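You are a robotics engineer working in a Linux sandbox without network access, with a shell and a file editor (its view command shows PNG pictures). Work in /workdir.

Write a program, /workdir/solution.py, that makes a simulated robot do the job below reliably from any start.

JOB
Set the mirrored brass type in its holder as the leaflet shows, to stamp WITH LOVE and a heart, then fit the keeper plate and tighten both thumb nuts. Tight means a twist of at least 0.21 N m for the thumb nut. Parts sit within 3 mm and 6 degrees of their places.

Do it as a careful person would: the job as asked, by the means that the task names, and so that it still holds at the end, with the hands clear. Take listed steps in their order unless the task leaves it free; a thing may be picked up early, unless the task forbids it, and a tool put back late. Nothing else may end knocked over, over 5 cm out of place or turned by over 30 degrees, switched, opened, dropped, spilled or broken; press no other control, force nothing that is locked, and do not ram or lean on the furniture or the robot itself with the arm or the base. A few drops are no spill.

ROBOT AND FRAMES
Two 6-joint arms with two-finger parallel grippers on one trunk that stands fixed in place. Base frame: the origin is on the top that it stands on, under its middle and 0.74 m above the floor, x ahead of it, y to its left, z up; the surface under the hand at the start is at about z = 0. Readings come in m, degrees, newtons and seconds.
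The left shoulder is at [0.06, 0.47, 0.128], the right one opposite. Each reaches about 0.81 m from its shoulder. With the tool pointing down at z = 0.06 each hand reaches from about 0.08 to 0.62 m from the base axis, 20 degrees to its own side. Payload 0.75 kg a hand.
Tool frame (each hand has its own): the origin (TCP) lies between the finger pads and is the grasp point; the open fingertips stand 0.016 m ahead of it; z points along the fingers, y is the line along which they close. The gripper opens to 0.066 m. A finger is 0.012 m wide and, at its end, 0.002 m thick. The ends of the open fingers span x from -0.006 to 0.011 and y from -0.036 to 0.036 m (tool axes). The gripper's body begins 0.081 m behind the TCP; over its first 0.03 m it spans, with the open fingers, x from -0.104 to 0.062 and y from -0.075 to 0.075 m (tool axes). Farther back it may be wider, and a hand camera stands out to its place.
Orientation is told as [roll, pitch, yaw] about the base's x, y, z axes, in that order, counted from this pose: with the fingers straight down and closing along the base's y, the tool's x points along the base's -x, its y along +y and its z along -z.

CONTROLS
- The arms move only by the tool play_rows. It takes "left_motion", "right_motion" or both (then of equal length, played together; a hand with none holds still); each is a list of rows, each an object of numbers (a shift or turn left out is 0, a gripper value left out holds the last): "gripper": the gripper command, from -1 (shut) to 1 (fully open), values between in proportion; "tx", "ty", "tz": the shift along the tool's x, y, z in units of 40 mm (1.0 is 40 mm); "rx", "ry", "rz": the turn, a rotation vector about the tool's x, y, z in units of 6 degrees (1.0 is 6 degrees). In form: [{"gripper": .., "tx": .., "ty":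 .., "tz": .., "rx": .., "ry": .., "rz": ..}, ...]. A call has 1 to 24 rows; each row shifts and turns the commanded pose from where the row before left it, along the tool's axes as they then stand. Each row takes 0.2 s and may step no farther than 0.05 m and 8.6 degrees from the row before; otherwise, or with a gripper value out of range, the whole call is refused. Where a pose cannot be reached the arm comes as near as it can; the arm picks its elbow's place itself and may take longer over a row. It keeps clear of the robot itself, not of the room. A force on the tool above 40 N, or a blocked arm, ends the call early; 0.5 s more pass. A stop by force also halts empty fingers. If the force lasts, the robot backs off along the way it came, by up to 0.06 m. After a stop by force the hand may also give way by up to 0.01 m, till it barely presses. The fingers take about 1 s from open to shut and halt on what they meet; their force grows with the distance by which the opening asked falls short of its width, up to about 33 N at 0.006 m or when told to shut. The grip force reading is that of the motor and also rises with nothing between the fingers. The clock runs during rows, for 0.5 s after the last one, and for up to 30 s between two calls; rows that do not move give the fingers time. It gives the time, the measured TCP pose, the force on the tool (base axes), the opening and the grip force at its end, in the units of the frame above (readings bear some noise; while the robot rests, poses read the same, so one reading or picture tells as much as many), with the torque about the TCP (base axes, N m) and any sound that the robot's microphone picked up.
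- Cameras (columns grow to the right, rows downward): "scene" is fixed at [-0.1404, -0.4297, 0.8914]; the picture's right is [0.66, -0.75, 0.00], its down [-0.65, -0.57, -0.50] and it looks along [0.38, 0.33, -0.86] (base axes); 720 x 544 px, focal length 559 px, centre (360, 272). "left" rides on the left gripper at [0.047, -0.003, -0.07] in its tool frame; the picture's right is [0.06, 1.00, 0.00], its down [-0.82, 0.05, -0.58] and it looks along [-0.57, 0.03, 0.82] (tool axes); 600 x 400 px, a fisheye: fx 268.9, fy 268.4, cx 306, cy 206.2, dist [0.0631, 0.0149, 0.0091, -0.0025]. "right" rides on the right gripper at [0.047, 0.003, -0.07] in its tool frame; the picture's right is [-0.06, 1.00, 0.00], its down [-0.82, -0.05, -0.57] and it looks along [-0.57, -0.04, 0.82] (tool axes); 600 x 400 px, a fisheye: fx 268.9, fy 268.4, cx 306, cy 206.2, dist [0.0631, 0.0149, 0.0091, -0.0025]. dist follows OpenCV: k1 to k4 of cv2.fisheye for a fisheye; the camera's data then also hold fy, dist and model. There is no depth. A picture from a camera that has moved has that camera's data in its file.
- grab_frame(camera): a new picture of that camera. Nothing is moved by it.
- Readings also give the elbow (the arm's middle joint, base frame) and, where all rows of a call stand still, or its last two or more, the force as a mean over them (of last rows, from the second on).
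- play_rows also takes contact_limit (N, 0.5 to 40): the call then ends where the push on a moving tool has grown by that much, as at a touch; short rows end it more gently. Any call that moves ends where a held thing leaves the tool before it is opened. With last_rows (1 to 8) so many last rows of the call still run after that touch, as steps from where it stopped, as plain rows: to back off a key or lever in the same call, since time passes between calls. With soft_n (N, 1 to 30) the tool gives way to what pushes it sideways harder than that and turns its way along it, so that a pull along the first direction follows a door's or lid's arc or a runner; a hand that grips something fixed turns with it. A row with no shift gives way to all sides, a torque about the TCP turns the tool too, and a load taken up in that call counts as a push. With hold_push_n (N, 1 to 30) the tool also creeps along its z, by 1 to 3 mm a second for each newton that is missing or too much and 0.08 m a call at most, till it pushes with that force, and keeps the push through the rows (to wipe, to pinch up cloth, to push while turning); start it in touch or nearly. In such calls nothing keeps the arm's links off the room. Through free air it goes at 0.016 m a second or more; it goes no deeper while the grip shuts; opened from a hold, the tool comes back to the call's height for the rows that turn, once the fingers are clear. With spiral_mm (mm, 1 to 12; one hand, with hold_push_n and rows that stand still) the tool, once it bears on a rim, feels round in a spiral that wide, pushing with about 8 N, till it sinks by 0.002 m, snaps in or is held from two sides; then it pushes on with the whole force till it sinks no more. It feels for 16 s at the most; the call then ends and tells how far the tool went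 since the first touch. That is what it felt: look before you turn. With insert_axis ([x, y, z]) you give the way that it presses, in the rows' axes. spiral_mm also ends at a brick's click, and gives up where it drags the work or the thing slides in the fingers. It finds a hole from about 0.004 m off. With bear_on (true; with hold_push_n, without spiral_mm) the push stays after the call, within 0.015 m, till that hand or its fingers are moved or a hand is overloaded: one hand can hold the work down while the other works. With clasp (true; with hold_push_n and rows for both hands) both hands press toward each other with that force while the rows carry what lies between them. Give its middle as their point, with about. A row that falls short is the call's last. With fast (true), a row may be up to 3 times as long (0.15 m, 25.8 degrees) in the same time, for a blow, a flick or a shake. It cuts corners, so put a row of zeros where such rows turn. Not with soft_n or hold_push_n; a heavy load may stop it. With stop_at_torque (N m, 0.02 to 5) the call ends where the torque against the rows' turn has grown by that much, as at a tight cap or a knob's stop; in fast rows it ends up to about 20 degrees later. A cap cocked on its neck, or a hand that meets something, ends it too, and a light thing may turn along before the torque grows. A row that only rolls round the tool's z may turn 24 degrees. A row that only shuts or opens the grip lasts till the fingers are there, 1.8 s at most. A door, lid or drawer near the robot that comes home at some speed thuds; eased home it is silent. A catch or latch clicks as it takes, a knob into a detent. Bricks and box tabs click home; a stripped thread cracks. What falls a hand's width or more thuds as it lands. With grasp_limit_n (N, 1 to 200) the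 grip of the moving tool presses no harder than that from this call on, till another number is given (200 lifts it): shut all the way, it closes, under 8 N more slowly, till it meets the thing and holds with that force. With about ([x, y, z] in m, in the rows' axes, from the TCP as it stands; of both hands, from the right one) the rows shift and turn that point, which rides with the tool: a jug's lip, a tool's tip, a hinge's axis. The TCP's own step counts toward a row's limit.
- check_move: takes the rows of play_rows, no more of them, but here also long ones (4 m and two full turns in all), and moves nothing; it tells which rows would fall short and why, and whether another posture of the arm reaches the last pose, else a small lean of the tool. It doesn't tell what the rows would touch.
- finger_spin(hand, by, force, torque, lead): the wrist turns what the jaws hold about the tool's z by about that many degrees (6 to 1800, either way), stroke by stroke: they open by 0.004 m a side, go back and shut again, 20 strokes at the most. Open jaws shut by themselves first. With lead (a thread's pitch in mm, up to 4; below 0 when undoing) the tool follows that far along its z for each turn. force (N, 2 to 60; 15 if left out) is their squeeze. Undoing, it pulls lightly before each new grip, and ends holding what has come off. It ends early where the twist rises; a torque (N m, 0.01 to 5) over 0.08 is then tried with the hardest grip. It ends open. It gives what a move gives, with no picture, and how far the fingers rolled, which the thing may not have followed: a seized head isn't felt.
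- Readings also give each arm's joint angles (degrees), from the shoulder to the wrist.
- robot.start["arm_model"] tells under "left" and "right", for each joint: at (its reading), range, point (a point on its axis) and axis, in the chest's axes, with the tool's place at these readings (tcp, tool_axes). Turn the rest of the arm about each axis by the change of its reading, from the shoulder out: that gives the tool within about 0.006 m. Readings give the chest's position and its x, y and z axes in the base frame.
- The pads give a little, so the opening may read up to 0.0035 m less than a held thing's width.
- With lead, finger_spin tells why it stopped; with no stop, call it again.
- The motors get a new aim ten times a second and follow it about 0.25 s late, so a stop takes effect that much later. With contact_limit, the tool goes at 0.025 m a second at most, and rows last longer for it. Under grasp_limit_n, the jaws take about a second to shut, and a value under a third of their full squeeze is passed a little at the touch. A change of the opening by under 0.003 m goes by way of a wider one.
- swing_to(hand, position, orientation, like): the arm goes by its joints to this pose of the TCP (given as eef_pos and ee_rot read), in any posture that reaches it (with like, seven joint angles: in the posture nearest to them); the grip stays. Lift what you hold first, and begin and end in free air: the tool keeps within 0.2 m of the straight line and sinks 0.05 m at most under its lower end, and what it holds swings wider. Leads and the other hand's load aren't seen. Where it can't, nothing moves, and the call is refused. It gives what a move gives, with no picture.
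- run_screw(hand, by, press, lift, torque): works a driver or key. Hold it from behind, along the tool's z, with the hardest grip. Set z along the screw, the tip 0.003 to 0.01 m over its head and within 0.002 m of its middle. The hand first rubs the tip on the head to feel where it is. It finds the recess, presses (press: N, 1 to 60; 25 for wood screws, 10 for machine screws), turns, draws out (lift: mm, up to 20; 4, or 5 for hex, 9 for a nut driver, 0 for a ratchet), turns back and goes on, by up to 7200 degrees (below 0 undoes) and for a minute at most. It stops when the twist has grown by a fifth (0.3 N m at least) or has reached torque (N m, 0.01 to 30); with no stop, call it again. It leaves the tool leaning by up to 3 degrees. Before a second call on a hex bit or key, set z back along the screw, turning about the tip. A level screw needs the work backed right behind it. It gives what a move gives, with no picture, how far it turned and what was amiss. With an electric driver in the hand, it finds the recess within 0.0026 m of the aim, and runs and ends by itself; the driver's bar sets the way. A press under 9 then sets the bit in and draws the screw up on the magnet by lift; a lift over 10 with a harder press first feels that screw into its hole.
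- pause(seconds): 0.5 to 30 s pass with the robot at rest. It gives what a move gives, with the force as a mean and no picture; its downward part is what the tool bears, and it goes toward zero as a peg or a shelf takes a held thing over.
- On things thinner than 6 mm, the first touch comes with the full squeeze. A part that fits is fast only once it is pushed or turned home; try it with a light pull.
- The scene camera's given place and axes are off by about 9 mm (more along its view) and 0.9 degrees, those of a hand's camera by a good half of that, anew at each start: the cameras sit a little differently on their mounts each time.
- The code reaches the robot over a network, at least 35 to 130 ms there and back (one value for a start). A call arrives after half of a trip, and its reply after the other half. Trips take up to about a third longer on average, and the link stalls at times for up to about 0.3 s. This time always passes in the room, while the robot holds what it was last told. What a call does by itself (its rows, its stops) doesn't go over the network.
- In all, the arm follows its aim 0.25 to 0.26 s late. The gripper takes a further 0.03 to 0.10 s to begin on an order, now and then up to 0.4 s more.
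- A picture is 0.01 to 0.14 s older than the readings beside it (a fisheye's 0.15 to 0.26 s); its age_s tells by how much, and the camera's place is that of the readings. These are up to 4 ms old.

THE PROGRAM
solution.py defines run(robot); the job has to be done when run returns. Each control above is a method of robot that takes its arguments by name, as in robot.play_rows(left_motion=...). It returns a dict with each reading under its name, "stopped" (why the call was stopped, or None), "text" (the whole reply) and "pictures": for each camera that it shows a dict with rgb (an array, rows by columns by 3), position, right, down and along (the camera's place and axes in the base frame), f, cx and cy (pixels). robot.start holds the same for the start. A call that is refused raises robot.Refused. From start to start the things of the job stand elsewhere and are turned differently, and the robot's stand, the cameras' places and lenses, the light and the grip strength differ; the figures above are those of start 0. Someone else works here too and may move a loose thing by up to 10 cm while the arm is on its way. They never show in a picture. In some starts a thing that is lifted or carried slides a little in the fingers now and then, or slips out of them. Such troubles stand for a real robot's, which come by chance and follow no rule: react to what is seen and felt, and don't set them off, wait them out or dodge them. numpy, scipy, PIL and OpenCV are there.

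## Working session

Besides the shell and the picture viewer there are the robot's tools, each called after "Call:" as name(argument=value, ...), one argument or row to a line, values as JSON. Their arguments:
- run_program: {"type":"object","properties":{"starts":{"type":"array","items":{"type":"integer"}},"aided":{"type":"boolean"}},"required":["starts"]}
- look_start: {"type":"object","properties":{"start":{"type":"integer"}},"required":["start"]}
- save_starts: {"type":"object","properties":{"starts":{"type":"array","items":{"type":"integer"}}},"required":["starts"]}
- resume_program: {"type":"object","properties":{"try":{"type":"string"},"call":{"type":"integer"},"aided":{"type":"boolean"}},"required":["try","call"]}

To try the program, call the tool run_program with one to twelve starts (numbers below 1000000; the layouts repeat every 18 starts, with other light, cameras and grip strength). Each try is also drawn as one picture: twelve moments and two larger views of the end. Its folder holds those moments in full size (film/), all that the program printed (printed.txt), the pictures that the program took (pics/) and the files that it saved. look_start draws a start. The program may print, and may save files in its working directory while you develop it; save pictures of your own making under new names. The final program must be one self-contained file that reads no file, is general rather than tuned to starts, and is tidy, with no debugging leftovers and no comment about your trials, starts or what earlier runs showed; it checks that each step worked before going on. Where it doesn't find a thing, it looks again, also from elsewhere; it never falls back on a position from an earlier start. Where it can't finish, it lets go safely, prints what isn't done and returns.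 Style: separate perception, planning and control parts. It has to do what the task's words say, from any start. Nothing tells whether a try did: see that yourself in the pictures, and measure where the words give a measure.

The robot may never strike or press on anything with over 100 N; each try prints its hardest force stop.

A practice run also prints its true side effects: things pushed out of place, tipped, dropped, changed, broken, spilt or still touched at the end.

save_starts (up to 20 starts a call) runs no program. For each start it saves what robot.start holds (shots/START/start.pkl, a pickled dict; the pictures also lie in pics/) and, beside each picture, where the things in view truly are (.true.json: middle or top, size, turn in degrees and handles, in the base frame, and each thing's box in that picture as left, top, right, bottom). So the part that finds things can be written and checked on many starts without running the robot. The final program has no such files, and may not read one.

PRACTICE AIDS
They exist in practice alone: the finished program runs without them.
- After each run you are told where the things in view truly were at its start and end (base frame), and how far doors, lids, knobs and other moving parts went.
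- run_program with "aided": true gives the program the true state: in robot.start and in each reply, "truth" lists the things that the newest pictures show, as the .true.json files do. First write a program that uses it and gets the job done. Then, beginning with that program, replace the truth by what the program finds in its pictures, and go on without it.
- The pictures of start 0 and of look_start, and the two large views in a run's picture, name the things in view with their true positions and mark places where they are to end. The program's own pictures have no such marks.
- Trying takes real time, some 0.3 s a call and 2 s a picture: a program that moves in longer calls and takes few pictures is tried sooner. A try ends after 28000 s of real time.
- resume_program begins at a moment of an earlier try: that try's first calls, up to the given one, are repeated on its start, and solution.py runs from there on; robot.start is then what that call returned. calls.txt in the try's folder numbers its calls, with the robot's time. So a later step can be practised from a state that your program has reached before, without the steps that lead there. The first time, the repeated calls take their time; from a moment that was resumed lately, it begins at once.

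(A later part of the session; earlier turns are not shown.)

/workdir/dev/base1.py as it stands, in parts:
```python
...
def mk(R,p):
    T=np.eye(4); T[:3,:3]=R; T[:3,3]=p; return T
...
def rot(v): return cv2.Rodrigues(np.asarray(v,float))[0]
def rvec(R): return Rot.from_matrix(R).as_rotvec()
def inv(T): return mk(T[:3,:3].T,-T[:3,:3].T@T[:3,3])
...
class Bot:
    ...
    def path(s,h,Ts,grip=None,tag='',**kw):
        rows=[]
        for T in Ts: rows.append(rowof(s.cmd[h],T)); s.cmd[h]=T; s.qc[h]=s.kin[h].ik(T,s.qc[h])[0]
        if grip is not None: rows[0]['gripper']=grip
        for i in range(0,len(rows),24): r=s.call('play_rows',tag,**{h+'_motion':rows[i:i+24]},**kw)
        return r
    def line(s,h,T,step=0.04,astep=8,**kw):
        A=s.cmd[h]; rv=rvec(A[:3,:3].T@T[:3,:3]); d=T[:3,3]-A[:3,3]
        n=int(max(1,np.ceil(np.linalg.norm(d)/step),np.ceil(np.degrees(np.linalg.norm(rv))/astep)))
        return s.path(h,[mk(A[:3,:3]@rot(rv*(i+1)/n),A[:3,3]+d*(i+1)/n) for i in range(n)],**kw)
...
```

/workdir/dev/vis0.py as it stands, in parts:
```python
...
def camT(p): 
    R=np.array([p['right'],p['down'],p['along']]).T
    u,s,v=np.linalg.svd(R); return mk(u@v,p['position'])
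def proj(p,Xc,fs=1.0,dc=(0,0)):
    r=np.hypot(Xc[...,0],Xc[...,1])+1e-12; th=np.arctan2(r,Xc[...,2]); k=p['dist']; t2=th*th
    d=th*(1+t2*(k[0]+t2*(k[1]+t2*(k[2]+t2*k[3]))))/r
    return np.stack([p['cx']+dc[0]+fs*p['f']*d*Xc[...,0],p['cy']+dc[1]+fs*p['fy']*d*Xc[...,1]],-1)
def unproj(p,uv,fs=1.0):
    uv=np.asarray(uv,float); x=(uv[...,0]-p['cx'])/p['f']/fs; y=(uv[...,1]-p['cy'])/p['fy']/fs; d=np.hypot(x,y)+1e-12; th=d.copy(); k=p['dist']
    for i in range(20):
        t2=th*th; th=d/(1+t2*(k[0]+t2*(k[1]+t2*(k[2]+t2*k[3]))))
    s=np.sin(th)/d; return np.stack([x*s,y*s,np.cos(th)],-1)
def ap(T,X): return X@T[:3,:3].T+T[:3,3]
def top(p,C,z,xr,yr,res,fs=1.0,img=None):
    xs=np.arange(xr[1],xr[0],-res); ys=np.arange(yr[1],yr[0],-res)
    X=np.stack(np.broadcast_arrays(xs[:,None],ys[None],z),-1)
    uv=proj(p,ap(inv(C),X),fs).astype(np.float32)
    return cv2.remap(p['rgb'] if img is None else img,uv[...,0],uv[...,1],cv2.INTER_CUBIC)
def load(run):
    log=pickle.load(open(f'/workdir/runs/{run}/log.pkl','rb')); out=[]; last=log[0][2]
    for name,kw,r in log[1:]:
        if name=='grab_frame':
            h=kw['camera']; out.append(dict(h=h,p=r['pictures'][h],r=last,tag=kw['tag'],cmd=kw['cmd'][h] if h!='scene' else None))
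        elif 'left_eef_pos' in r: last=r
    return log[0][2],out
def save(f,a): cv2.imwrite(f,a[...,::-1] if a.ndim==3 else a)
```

View /tmp/a.png

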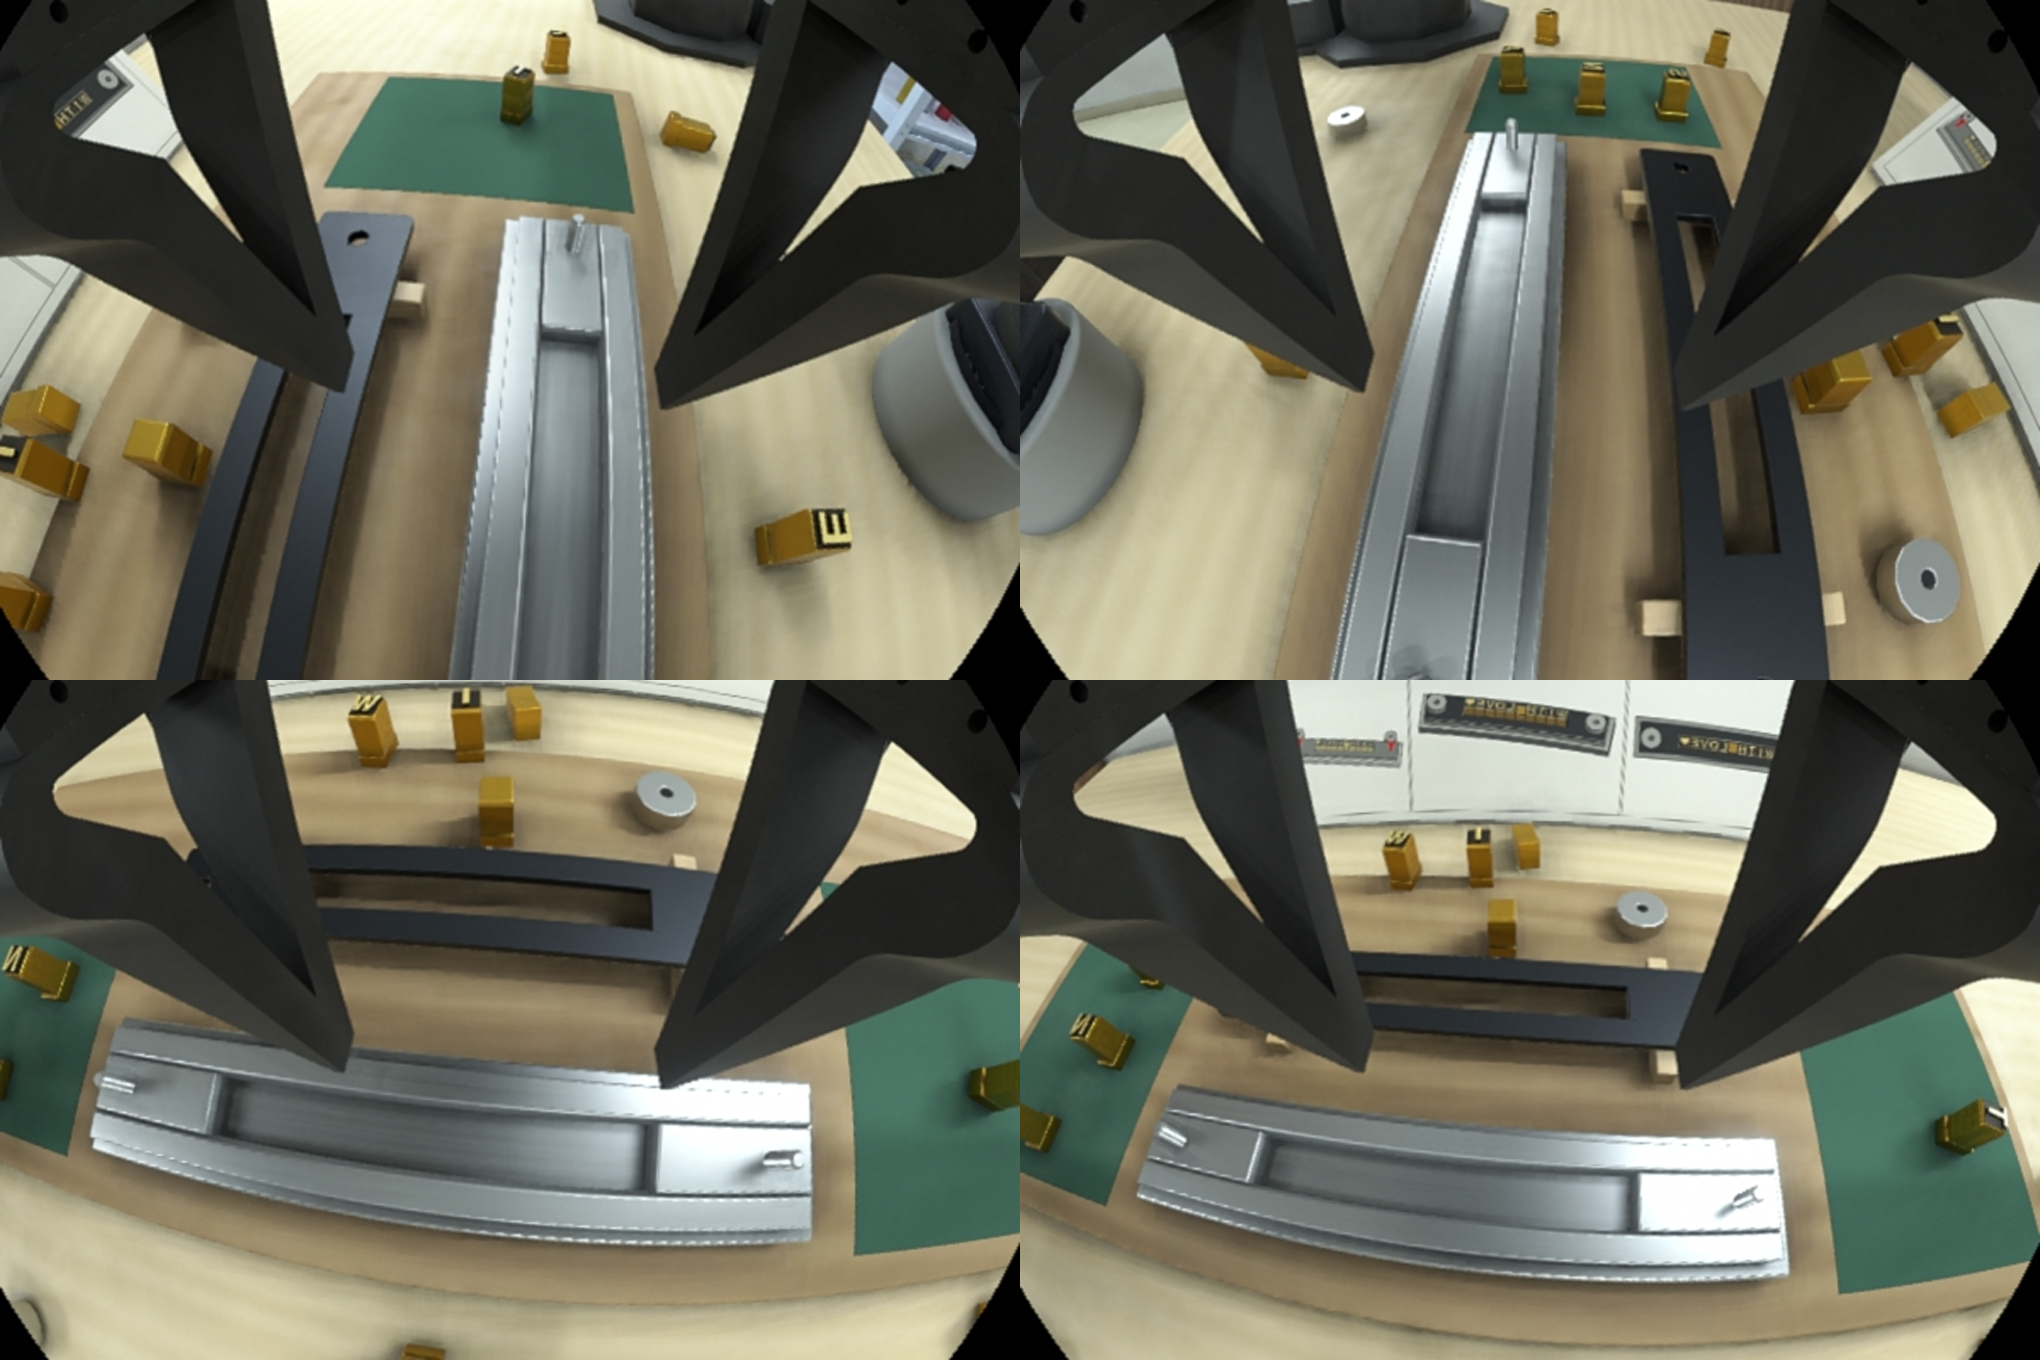

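View /tmp/b.png

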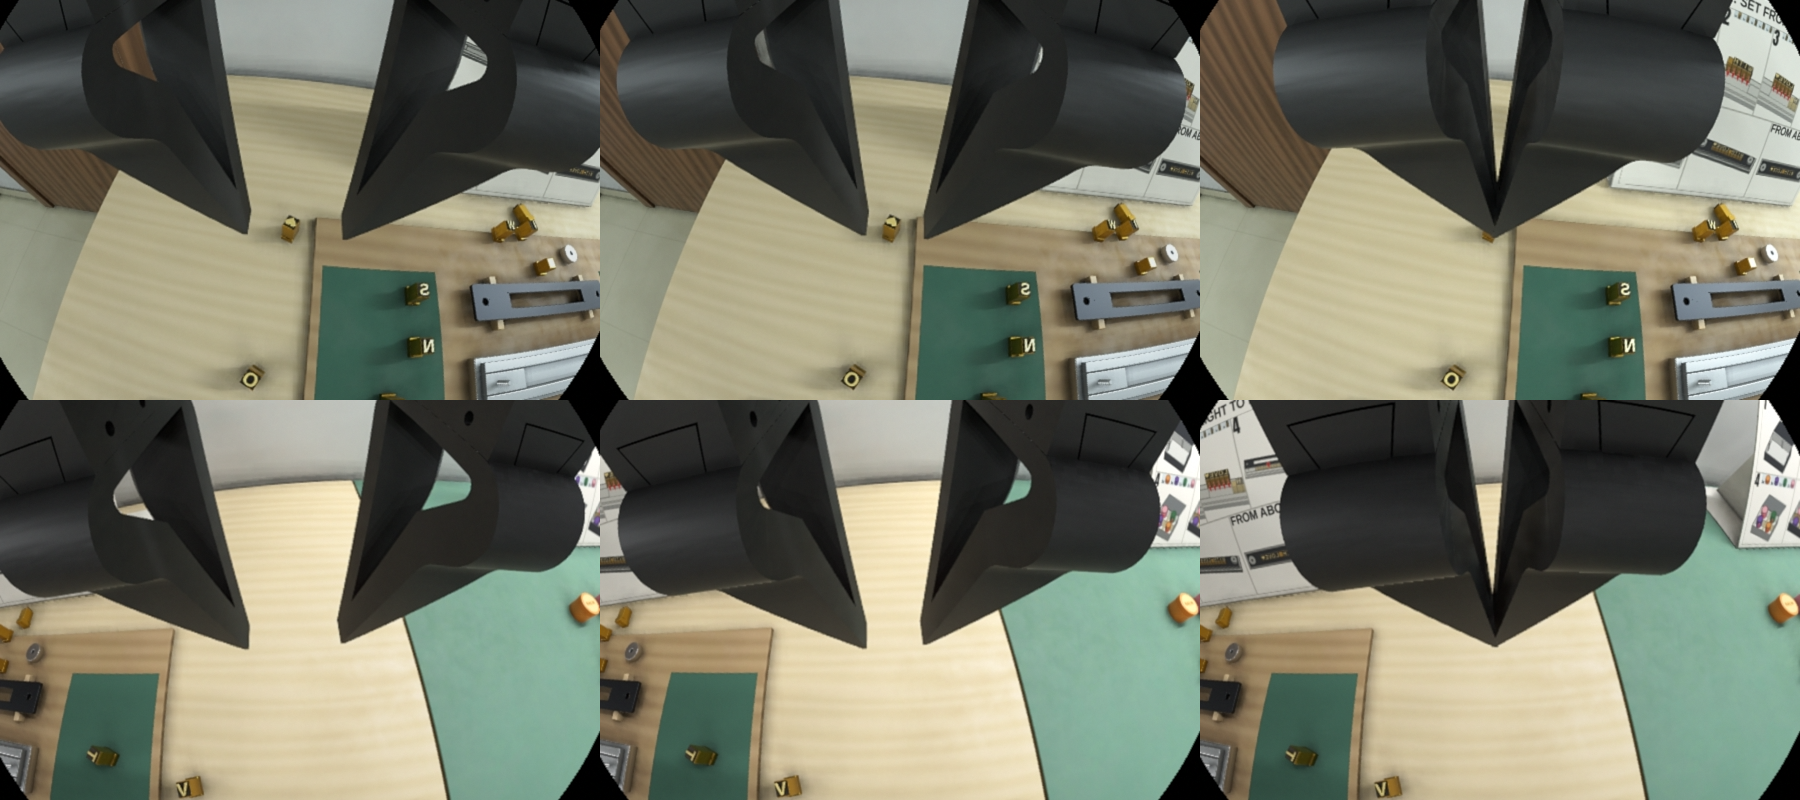

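```bash
cd /workdir; cat > /tmp/t.py <<'EOF'
import sys; sys.path.insert(0,'/workdir/dev')
from vis0 import *
st,F=load('005_start9')
out=[]
for i,z in((1,0.008),(3,0.008),(18,0.024)):
    p=F[i]['p']; a=top(p,camT(p),z,(0.13,0.41),(-0.30,0.40),0.0004).copy()
    for y in np.arange(-0.30,0.40,0.05):
        c=int((0.40-y)/0.0004); cv2.line(a,(c,0),(c,10),(255,0,0),1); cv2.putText(a,f'{y:.2f}',(c,22),0,0.5,(255,0,0),1)
    for x in np.arange(0.15,0.41,0.05):
        c=int((0.41-x)/0.0004); cv2.line(a,(0,c),(10,c),(255,0,0),1); cv2.putText(a,f'{x:.2f}',(10,c),0,0.5,(255,0,0),1)
    out.append(a)
save('/tmp/a.png',np.vstack(out))
EOF
python3 /tmp/t.py
```

```text
(no output)
```

View /tmp/a.png

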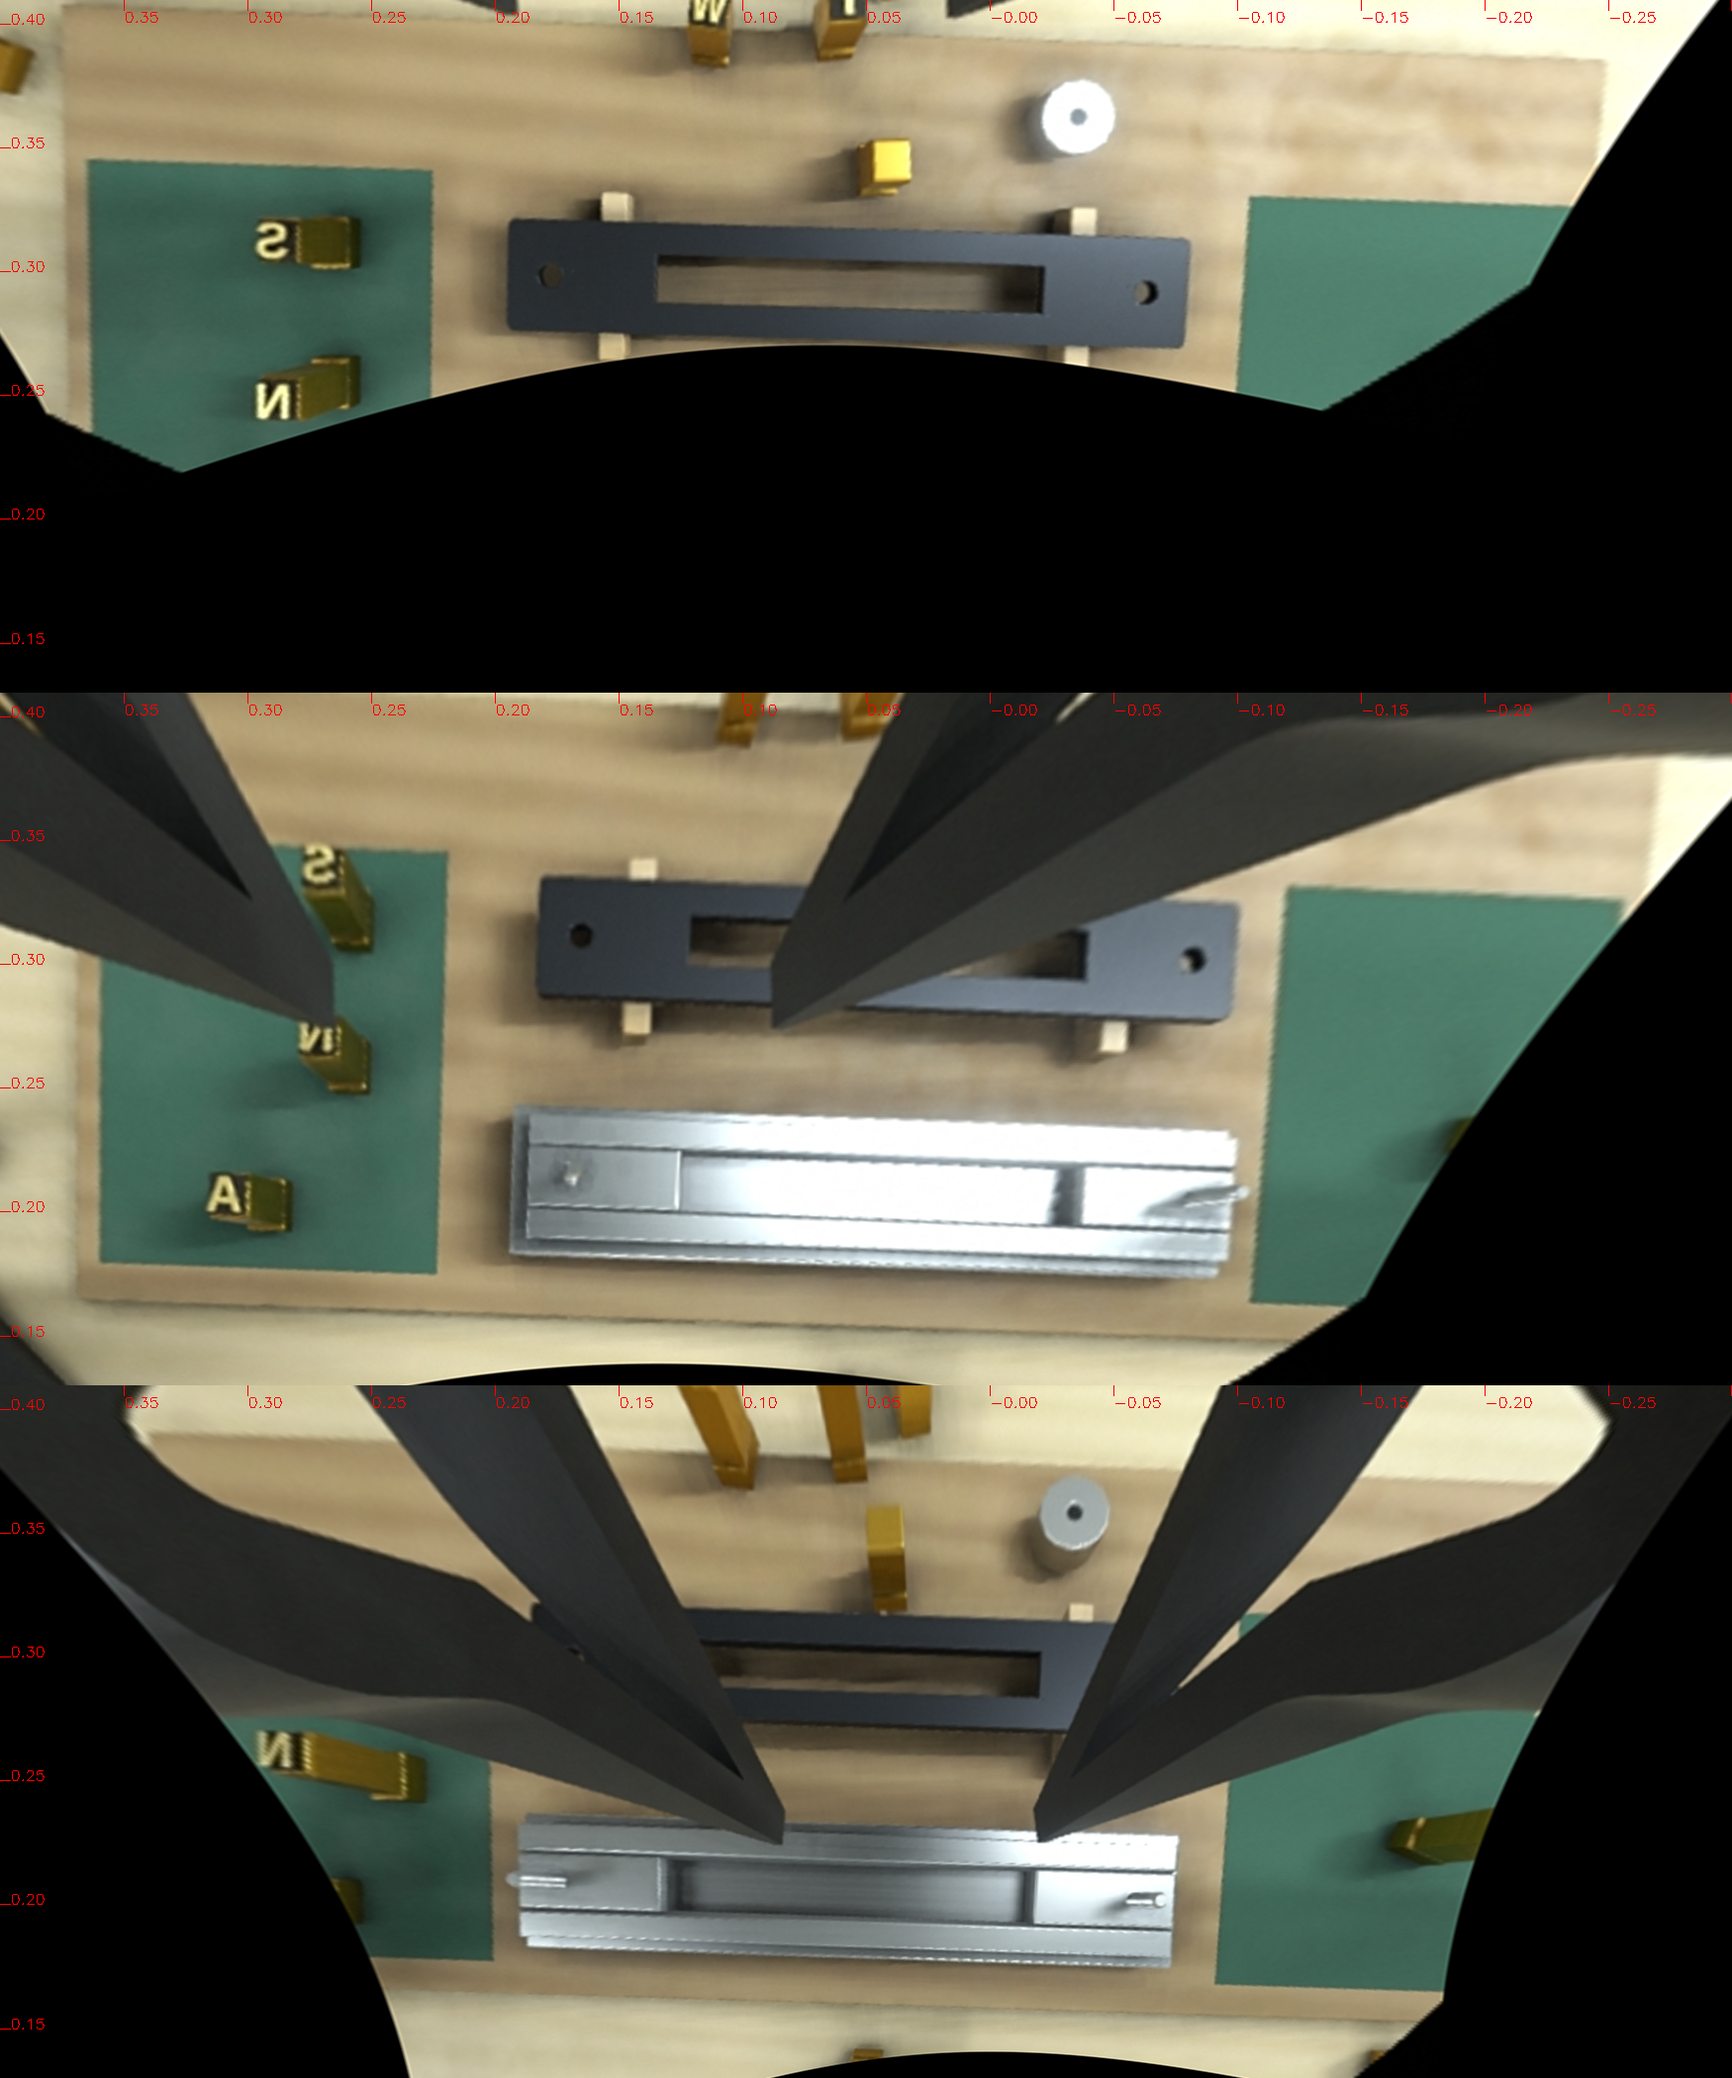

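```bash
cd /workdir; cat > dev/fit0.py <<'EOF'
from vis0 import *
def box_edges(boxes,step):
    "boxes (B,2,3) lo/hi -> (box index, corner selectors, fraction) sample description"
    out=[]
    for b,(lo,hi) in enumerate(boxes):
        for ax in range(3):
            n=max(1,int(round((hi[ax]-lo[ax])/step))); o=[a for a in range(3) if a!=ax]
            for s0 in(0,1):
                for s1 in(0,1):
                    for i in range(n):
                        fr=np.zeros(3); fr[ax]=(i+.5)/n; fr[o[0]]=s0; fr[o[1]]=s1
                        out.append((b,ax,*fr))
    a=np.array(out); return a[:,0].astype(int),a[:,1].astype(int),a[:,2:]
def cast(boxes,o,d):
    "first hit: distance (inf if none) and face axis"
    with np.errstate(divide='ignore',invalid='ignore'):
        t=(boxes[None]-o)/d[:,None,None,:]
    tn=t.min(2); tf=t.max(2).min(-1); face=tn.argmax(-1); tn=tn.max(-1)
    tn=np.where((tn<tf)&(tn>0),tn,np.inf); k=tn.argmin(1); i=np.arange(len(d))
    return tn[i,k],face[i,k]
def classify(p,C,boxes,X,tan,fs=1.0,off=1.0):
    "C camera in object frame. returns uv, normal, kind (0 hidden,1 silhouette with normal outward,2 crease)"
    Ci=inv(C); Xc=ap(Ci,X); uv=proj(p,Xc,fs); t=proj(p,ap(Ci,X+1e-4*tan),fs)-uv
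    tl=np.linalg.norm(t,axis=1); n=np.stack([-t[:,1],t[:,0]],1)/(tl[:,None]+1e-12)
    o=C[:3,3]; dist=np.linalg.norm(X-o,axis=1)
    d0,_=cast(boxes,o,(X-o)/dist[:,None]); vis=d0>dist-2e-4
    da,fa=cast(boxes,o,unproj(p,uv+off*n,fs)@C[:3,:3].T); db,fb=cast(boxes,o,unproj(p,uv-off*n,fs)@C[:3,:3].T)
    ha,hb=np.isfinite(da),np.isfinite(db); kind=np.zeros(len(X),int)
    kind[ha^hb]=1; n[ha&~hb]*=-1
    with np.errstate(invalid='ignore'): kind[ha&hb&((fa!=fb)|(np.abs(da-db)>0.004))]=2
    kind[~vis|(Xc[:,2]<0.01)|(tl<0.02)]=0
    return uv,n,kind
def prof(img,uv,n,reach,step=0.5,along=(-1.2,0,1.2)):
    s=np.arange(-reach,reach+1e-6,step); t=np.stack([n[:,1],-n[:,0]],1); acc=0
    for a in along:
        m=((uv+a*t)[:,None]+s[None,:,None]*n[:,None]).astype(np.float32)
        acc=acc+cv2.remap(img,m[...,0],m[...,1],cv2.INTER_LINEAR,borderMode=cv2.BORDER_REPLICATE)
    return s,acc/len(along)
def peak(s,g):
    k=np.clip(g.argmax(1),1,g.shape[1]-2); i=np.arange(len(g)); a,b,c=g[i,k-1],g[i,k],g[i,k+1]
    d=np.clip(0.5*(a-c)/np.minimum(a-2*b+c,-1e-9),-1,1)
    return s[k]+d*(s[1]-s[0]),np.where((b>=a)&(b>=c),b,0)
def search(img,feat,uv,n,reach):
    "feat rises outward (or None). returns offset, strength"
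    s,c=prof(img,uv,n,reach+2); dc=c[:,4:]-c[:,:-4]; s2=s[2:-2]
    mag=np.linalg.norm(dc,axis=2)
    if feat is None: return peak(s2,mag)
    _,f=prof(feat,uv,n,reach+2); df=f[:,4:]-f[:,:-4]
    o,st=peak(s2,df*(1-0.3*(s2/reach)**2))
    o2,st2=peak(s2,mag*(np.abs(s2-o[:,None])<1.6))
    return np.where(st2>0,o2,o),st
def feats(rgb):
    a=rgb.astype(np.float32); s=a.sum(2)+30
    return a,(a[...,0]-a[...,1])/s,(a[...,0]-a[...,2])/s
def fingermask(F):
    v=np.array([cv2.GaussianBlur(f['p']['rgb'].max(2),(3,3),0)/np.percentile(f['p']['rgb'],90) for f in F])
    m=(np.percentile(v,85,axis=0)<0.5).astype(np.uint8)
    return cv2.dilate(m,np.ones((9,9),np.uint8))
def exp6(x): return mk(rot(x[3:6]),x[:3])
def inside(uv,mask):
    u=np.round(uv).astype(int); ok=(u[:,0]>3)&(u[:,0]<596)&(u[:,1]>3)&(u[:,1]<396)
    return ok&(mask[np.clip(u[:,1],0,399),np.clip(u[:,0],0,599)]==0)
EOF
cat > dev/ba0.py <<'EOF'
from fit0 import *
D0=dict(mx0=-.105,mx1=.060,my0=.165,my1=.300,mz=.0083,kL=.128,kW=.021,wL=.072,wW=.009,kz0=.020,kz1=.025,
        bL=.135,bW=.028,bz=.008,rL=.130,rW=.023,sW=.011,sL=.071,rz=.016)
names=list(D0); 
def solids(d):
    mats=np.array([[[d['mx0'],d['my0'],d['mz']-1e-5],[d['mx1'],d['my1'],d['mz']]],[[d['mx0'],-d['my1'],d['mz']-1e-5],[d['mx1'],-d['my0'],d['mz']]]])
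    k=np.array([[[-d['kW'],-d['kL'],d['kz0']],[-d['wW'],d['kL'],d['kz1']]],[[d['wW'],-d['kL'],d['kz0']],[d['kW'],d['kL'],d['kz1']]],
       [[-d['wW'],d['wL'],d['kz0']],[d['wW'],d['kL'],d['kz1']]],[[-d['wW'],-d['kL'],d['kz0']],[d['wW'],-d['wL'],d['kz1']]]])+[.02,0,0]
    h=np.array([[[-d['bW'],-d['bL'],0],[d['bW'],d['bL'],d['bz']]],[[-d['rW'],-d['rL'],d['bz']],[-d['sW'],d['rL'],d['rz']]],[[d['sW'],-d['rL'],d['bz']],[d['rW'],d['rL'],d['rz']]],
       [[-d['sW'],d['sL'],d['bz']],[d['sW'],d['rL'],d['rz']]],[[-d['sW'],-d['rL'],d['bz']],[d['sW'],-d['sL'],d['rz']]]])+[-.068,0,.008]
    return np.concatenate([mats,k,h])
BI,AX,FR=box_edges(solids(D0),0.005)
keep=~((BI<2)&((FR[:,2]==0)|(AX==2))); BI,AX,FR=BI[keep],AX[keep],FR[keep]
def points(d):
    B=solids(d); return B[BI,0]+FR*(B[BI,1]-B[BI,0])
def measure(f,d,reach,what='mkhc'):
    p=f['p']; C=f['C']; a,rg,rb=feats(p['rgb']); X=points(d); B=solids(d); tan=np.eye(3)[AX]
    uv,n,kind=classify(p,C,B[2:],X,tan,f['fs']); um,nm,km=classify(p,C,B,X,tan,f['fs'])
    m=BI<2; n[m]=nm[m]; kind[m]=km[m]
    ok=inside(uv,f['mask']); res=[]
    for key,sel,ft,thr in(('m',m&(kind==1),rg,0.03),('k',(BI>=2)&(BI<6)&(kind==1),rb,0.03),('h',(BI>=6)&(kind==1),rb,0.025),('c',(BI>=6)&(kind==2),None,15)):
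        i=np.where(sel&ok)[0]
        if key not in what or not len(i): continue
        o,st=search(a,ft,uv[i],n[i],reach if ft is not None else min(reach,2.5)); g=(st>thr)&inside(uv[i]+o[:,None]*n[i],f['mask'])
        res.append((i[g],uv[i][g]+o[g,None]*n[i][g],n[i][g],np.full(g.sum(),1.0 if ft is not None else 0.5)))
    return [np.concatenate(x) for x in zip(*res)] if res else None
def resid(f,X,M,x=np.zeros(6),dl=np.zeros(3)):
    i,u,n,w=M; return ((proj(f['p'],ap(inv(f['C']@exp6(x)),X[i]),f['fs']+dl[0],dl[1:]*100)-u)*n).sum(1)
def jac(fun,k,e=1e-6):
    r=fun(np.zeros(k)); return r,np.stack([(fun(np.eye(k)[j]*e)-r)/e for j in range(k)],1)
def fitpose(f,d,sched):
    X=points(d)
    for reach,what in sched:
        M=measure(f,d,reach,what)
        if M is None or len(M[0])<10: f['n']=0; return
        for it in range(4):
            r,Jp=jac(lambda x:resid(f,X,M,x),6); sc=max(reach/4,0.5); w=M[3]/(1+(r/sc)**2)**2/sc**2
            D=inv(f['C0'])@f['C']; x0=np.r_[D[:3,3],rvec(D[:3,:3])]; Pm=np.diag(1/np.array([.005]*3+[.03]*3)**2)*f.get('pw',3)
            H=Jp.T@(Jp*w[:,None])+Pm; f['C']=f['C']@exp6(-np.linalg.solve(H,Jp.T@(w*r)+Pm@x0))
    f['M']=M; f['n']=int((np.abs(r)<1).sum()); f['med']=np.median(np.abs(r)); f['cov']=np.linalg.inv(H)
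def draw(f,d,sc=1.7):
    a=cv2.resize(f['p']['rgb'],None,fx=sc,fy=sc,interpolation=cv2.INTER_CUBIC); X=points(d)
    uv,n,kind=classify(f['p'],f['C'],solids(d),X,np.eye(3)[AX],f['fs'])
    for u,k in zip(uv,kind):
        if k: cv2.circle(a,tuple(np.round(((u+.5)*sc-.5)*8).astype(int)),6,(255,0,0) if k==1 else (0,0,255),-1,cv2.LINE_AA,3)
    return a[::-1,::-1]
BOARD={3:(.27,.01),5:(.32,.06),6:(.27,-.04),7:(.32,.06),8:(.32,.06),9:(.27,.06),10:(.22,.06),11:(.32,.06)}
if __name__=='__main__':
    ALL=[]
    for s,(bx,by) in BOARD.items():
        st,F=load(f'005_start{s}'); W=mk(np.eye(3),[-bx,-by,0])
        for h in('left','right'):
            G=[f for f in F if f['h']==h and f['tag']!='grip']; mask=fingermask(G)
            for f in G:
                f.update(s=s,mask=mask,Cr=W@camT(f['p']),fs=1.0); f['C0']=f['Cr']; f['C']=f['Cr'].copy()
                fitpose(f,D0,[(40,'m'),(30,'mk'),(20,'mkh'),(10,'mkh'),(5,'mkh'),(3,'mkhc')])
            E=np.array([np.r_[(inv(f['Cr'])@f['C'])[:3,3],rvec((inv(f['Cr'])@f['C'])[:3,:3])] for f in G]); e=np.median(E,0)
            for f in G:
                if f['med']>0.6:
                    g=dict(f); g['C0']=f['Cr']@exp6(e); g['C']=g['C0'].copy(); fitpose(g,D0,[(20,'m'),(15,'mkh'),(10,'mkh'),(5,'mkh'),(3,'mkhc')])
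                    if g['n']>f['n']: f.update(g)
            print(s,h,np.round(e*[1e3,1e3,1e3,57.3,57.3,57.3],1),' '.join(f"{f['n']}/{f['med']:.1f}" for f in G))
            ALL+=G
    pickle.dump(ALL,open('/tmp/all.pkl','wb'))
EOF
cd dev; time python3 ba0.py
```

```text
3 left [ 1.  -2.9  5.3 -1.7 -1.9  1.5] 201/0.3 285/0.2 294/1.0 403/0.7 243/0.8 420/0.5 319/0.6 320/0.4 227/0.4 298/0.4 347/0.3 320/0.3 402/0.6 301/0.4 221/0.9 228/0.3 314/0.6 135/0.1 263/0.7 183/0.5
3 right [-2.8  3.9 -2.5 -0.2  0.3 -0.6] 161/0.2 248/0.2 320/0.6 349/0.5 226/0.5 453/0.5 427/0.6 290/0.6 244/0.4 320/0.3 332/0.4 328/0.2 393/0.7 359/0.4 275/0.6 184/0.7 287/0.4 97/0.1 304/0.5 145/0.5
5 left [-7.6  1.2  5.4 -1.6 -0.6  0.2] 272/0.7 364/0.3 294/0.7 330/0.8 357/0.6 505/0.6 382/0.5 234/0.6 151/0.7 289/0.5 282/0.6 294/0.7 252/0.9 337/0.4 321/0.5 324/0.7 276/0.8 157/0.4 271/0.6 162/0.9
5 right [-1.9 -3.7  6.2  1.3 -1.8  0.3] 155/0.3 351/0.4 262/0.7 273/0.6 154/0.3 472/0.5 403/0.7 392/0.6 268/0.6 342/0.8 234/1.0 274/0.8 251/0.7 287/0.3 286/0.4 196/0.4 146/0.6 66/0.1 193/0.7 169/0.2
6 left [ 1.2  0.2  7.7 -0.3 -0.9  2.7] 15/0.5 103/0.3 56/0.6 89/1.5 67/0.6 405/0.6 289/0.9 233/0.9 197/0.8 226/0.5 329/0.2 162/0.3 421/0.6 266/0.5 126/1.0 159/0.5 223/0.6 26/0.3 134/1.4 118/0.5
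6 right [-0.3 -2.7  6.3  0.  -1.5  3.7] 173/0.2 308/0.2 295/0.8 480/0.4 291/0.4 536/0.5 506/0.4 287/0.5 230/0.4 321/0.3 371/0.4 325/0.5 416/0.7 367/0.4 315/0.3 252/0.6 314/0.5 139/0.1 226/1.0 222/0.2
7 left [-7.  -0.6 -1.8 -0.9  2.9 -5.3] 259/0.4 408/0.2 262/1.0 464/0.5 377/0.6 446/0.7 458/0.5 208/1.2 151/0.8 250/0.5 338/0.6 362/0.5 292/0.7 345/0.3 388/0.5 363/0.6 207/0.8 141/0.7 287/0.6 251/0.4
7 right [ 2.4 -5.3  4.3  0.6 -0.3 -1.4] 143/0.2 345/0.4 238/1.0 315/0.6 164/0.4 451/0.6 416/0.7 409/0.5 305/0.7 337/0.8 253/0.7 254/0.7 322/0.8 246/0.3 276/0.5 194/0.7 158/0.7 63/0.1 243/0.7 176/0.4
8 left [-2.5  0.4 11.3 -1.  -0.6  0.3] 246/0.8 354/0.4 265/0.8 386/0.6 294/0.5 452/0.6 339/0.6 225/0.5 113/0.6 285/0.6 261/1.0 340/0.5 286/0.8 287/0.5 357/0.4 289/0.8 305/0.6 148/0.5 236/0.7 150/0.7
8 right [-5.3  0.5  2.3 -0.6 -0.8 -3.2] 126/0.2 364/0.3 245/1.1 263/0.6 130/0.3 467/0.6 384/0.6 311/0.6 277/0.7 334/0.9 218/1.2 238/0.8 259/0.7 309/0.3 303/0.6 192/0.7 195/0.7 62/0.1 238/0.8 143/0.3
9 left [ 2.8 -2.6  0.2  0.6  0.5 -2.1] 248/0.2 322/0.1 435/0.6 435/0.5 295/0.6 417/0.5 402/0.4 259/0.5 200/0.6 307/0.4 311/0.5 352/0.3 323/0.8 372/0.6 208/1.1 259/0.6 313/0.7 146/0.3 278/0.8 259/0.3
9 right [-1.7  1.1 -1.9  0.7 -0.8  1.3] 95/0.1 263/0.2 387/0.5 408/0.4 196/0.3 499/0.4 468/0.5 388/0.6 274/0.8 377/0.4 305/0.2 298/0.2 377/0.8 230/0.3 249/0.4 170/0.3 236/0.7 67/0.1 284/0.7 150/0.2
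10 left [ 2.7 -0.9  4.9 -0.  -1.3  1.6] 91/0.1 182/0.2 309/0.3 378/0.6 261/0.8 536/0.6 454/0.8 253/0.7 181/0.6 226/0.3 220/0.8 238/0.4 390/0.4 363/0.4 235/0.9 262/0.5 245/0.7 133/0.2 237/0.9 125/0.2
10 right [-1.4  0.8 -0.2 -0.2  1.7 -2.5] 59/0.1 49/0.1 304/0.3 292/0.3 141/0.2 501/0.7 485/0.7 338/0.7 276/0.7 246/0.6 175/0.7 218/0.4 315/0.9 195/0.3 304/0.8 168/0.1 241/0.7 78/0.1 276/0.7 82/0.2
11 left [ 1.1 -2.9 -6.5  0.3 -0.6 -1.2] 329/0.7 425/0.3 279/1.0 329/0.8 376/0.8 436/0.7 417/0.6 247/0.6 211/0.4 284/0.7 293/0.9 387/0.6 334/0.6 356/0.5 366/0.6 291/0.9 339/0.6 148/0.3 265/0.6 300/0.5
11 right [ 1.1 -3.1 -0.2 -0.7  2.2 -4.7] 165/0.3 423/0.4 254/1.1 327/0.6 199/0.6 507/0.6 331/0.8 283/0.9 265/0.7 394/0.7 287/0.6 282/0.8 269/0.7 289/0.4 290/0.5 221/0.8 219/0.4 59/0.1 198/0.6 163/0.7
real	4m48.028s
user	4m31.295s
sys	0m16.411s
```

```bash
cd /workdir/dev; cat > ba1.py <<'EOF'
from ba0 import *
ALL=pickle.load(open('/tmp/all.pkl','rb')); d=dict(D0)
free=[k for k in names if k not in('mz','kL','kz1')]
keys=sorted({(f['s'],f['h']) for f in ALL})
for outer in range(3):
    for inner in range(3):
        nd=len(free); N=nd+len(keys); H=np.zeros((N,N)); g=np.zeros(N); X=points(d)
        Xd=[points({**d,k:d[k]+1e-6}) for k in free]; back=[]
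        for f in ALL:
            if f['n']<150: continue
            M=f['M']; r,Jp=jac(lambda x:resid(f,X,M,x),6); Jd=np.stack([(resid(f,x,M)-r)/1e-6 for x in Xd]+[(resid(f,X,M,dl=np.array([1e-6,0,0]))-r)/1e-6],1)
            w=M[3]/(1+(r/0.7)**2)**2; A=Jp.T@(Jp*w[:,None])+np.eye(6)*1; B=Jp.T@(Jd*w[:,None]); Ai=np.linalg.inv(A)
            idx=np.r_[np.arange(nd),nd+keys.index((f['s'],f['h']))]
            H[np.ix_(idx,idx)]+=Jd.T@(Jd*w[:,None])-B.T@Ai@B; g[idx]+=Jd.T@(w*r)-B.T@Ai@(Jp.T@(w*r)); back.append((f,Ai,B,Jp.T@(w*r),idx))
        x=-np.linalg.solve(H+np.eye(N)*1e-3,g)
        for k,v in zip(free,x): d[k]+=v
        for f,Ai,B,gp,idx in back: f['C']=f['C']@exp6(-Ai@(gp+B@x[idx]))
        for f in ALL: f['fs']+=x[nd+keys.index((f['s'],f['h']))]
    print({k:round(v*1e3,2) for k,v in d.items()}); print([round(next(f for f in ALL if (f['s'],f['h'])==k)['fs'],4) for k in keys],flush=True)
    if outer<2:
        for f in ALL: f['pw']=0.3; f['C0']=f['C'].copy(); fitpose(f,d,[(3,'mkhc')])
        print(np.median([f['med'] for f in ALL]))
pickle.dump((ALL,d),open('/tmp/all2.pkl','wb'))
G=[f for f in ALL if f['s']==9 and f['h']=='left']
ims=[draw(G[i],d) for i in(7,16,18,2)]
save('/tmp/a.png',np.vstack([np.hstack(ims[:2]),np.hstack(ims[2:])]))
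EOF
time python3 ba1.py
```

```text
{'mx0': np.float64(-104.94), 'mx1': np.float64(60.02), 'my0': np.float64(164.99), 'my1': np.float64(300.06), 'mz': 8.3, 'kL': 128.0, 'kW': np.float64(20.89), 'wL': np.float64(72.59), 'wW': np.float64(9.02), 'kz0': np.float64(21.39), 'kz1': 25.0, 'bL': np.float64(134.88), 'bW': np.float64(27.78), 'bz': np.float64(10.54), 'rL': np.float64(130.01), 'rW': np.float64(22.52), 'sW': np.float64(11.26), 'sL': np.float64(70.9), 'rz': np.float64(19.17)}
[np.float64(0.9989), np.float64(0.9981), np.float64(1.0008), np.float64(1.0007), np.float64(0.9986), np.float64(0.9987), np.float64(0.9989), np.float64(0.9992), np.float64(0.9976), np.float64(0.9988), np.float64(0.9986), np.float64(1.001), np.float64(1.0001), np.float64(1.0053), np.float64(1.0002), np.float64(1.0005)]
0.39870871399785035
{'mx0': np.float64(-104.86), 'mx1': np.float64(59.99), 'my0': np.float64(164.92), 'my1': np.float64(299.94), 'mz': 8.3, 'kL': 128.0, 'kW': np.float64(20.89), 'wL': np.float64(72.75), 'wW': np.float64(9.0), 'kz0': np.float64(21.9), 'kz1': 25.0, 'bL': np.float64(134.77), 'bW': np.float64(27.61), 'bz': np.float64(12.19), 'rL': np.float64(128.91), 'rW': np.float64(22.11), 'sW': np.float64(11.5), 'sL': np.float64(70.76), 'rz': np.float64(21.38)}
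[np.float64(0.9996), np.float64(0.9985), np.float64(1.0007), np.float64(1.0002), np.float64(0.9993), np.float64(0.9994), np.float64(0.999), np.float64(0.9983), np.float64(0.9984), np.float64(0.998), np.float64(0.9986), np.float64(1.0006), np.float64(1.0001), np.float64(1.004), np.float64(1.0002), np.float64(1.0006)]
0.3093238316202911
{'mx0': np.float64(-104.84), 'mx1': np.float64(60.0), 'my0': np.float64(164.91), 'my1': np.float64(299.92), 'mz': 8.3, 'kL': 128.0, 'kW': np.float64(20.9), 'wL': np.float64(72.86), 'wW': np.float64(9.01), 'kz0': np.float64(22.12), 'kz1': 25.0, 'bL': np.float64(134.77), 'bW': np.float64(27.55), 'bz': np.float64(12.78), 'rL': np.float64(128.23), 'rW': np.float64(22.0), 'sW': np.float64(11.62), 'sL': np.float64(70.53), 'rz': np.float64(21.9)}
[np.float64(1.0001), np.float64(0.9991), np.float64(1.0006), np.float64(0.9999), np.float64(0.9988), np.float64(0.9996), np.float64(0.9991), np.float64(0.9975), np.float64(0.9993), np.float64(0.9977), np.float64(0.9986), np.float64(1.0001), np.float64(1.0001), np.float64(1.0026), np.float64(1.0002), np.float64(0.9996)]
real	1m29.115s
user	1m25.356s
sys	0m3.694s
```

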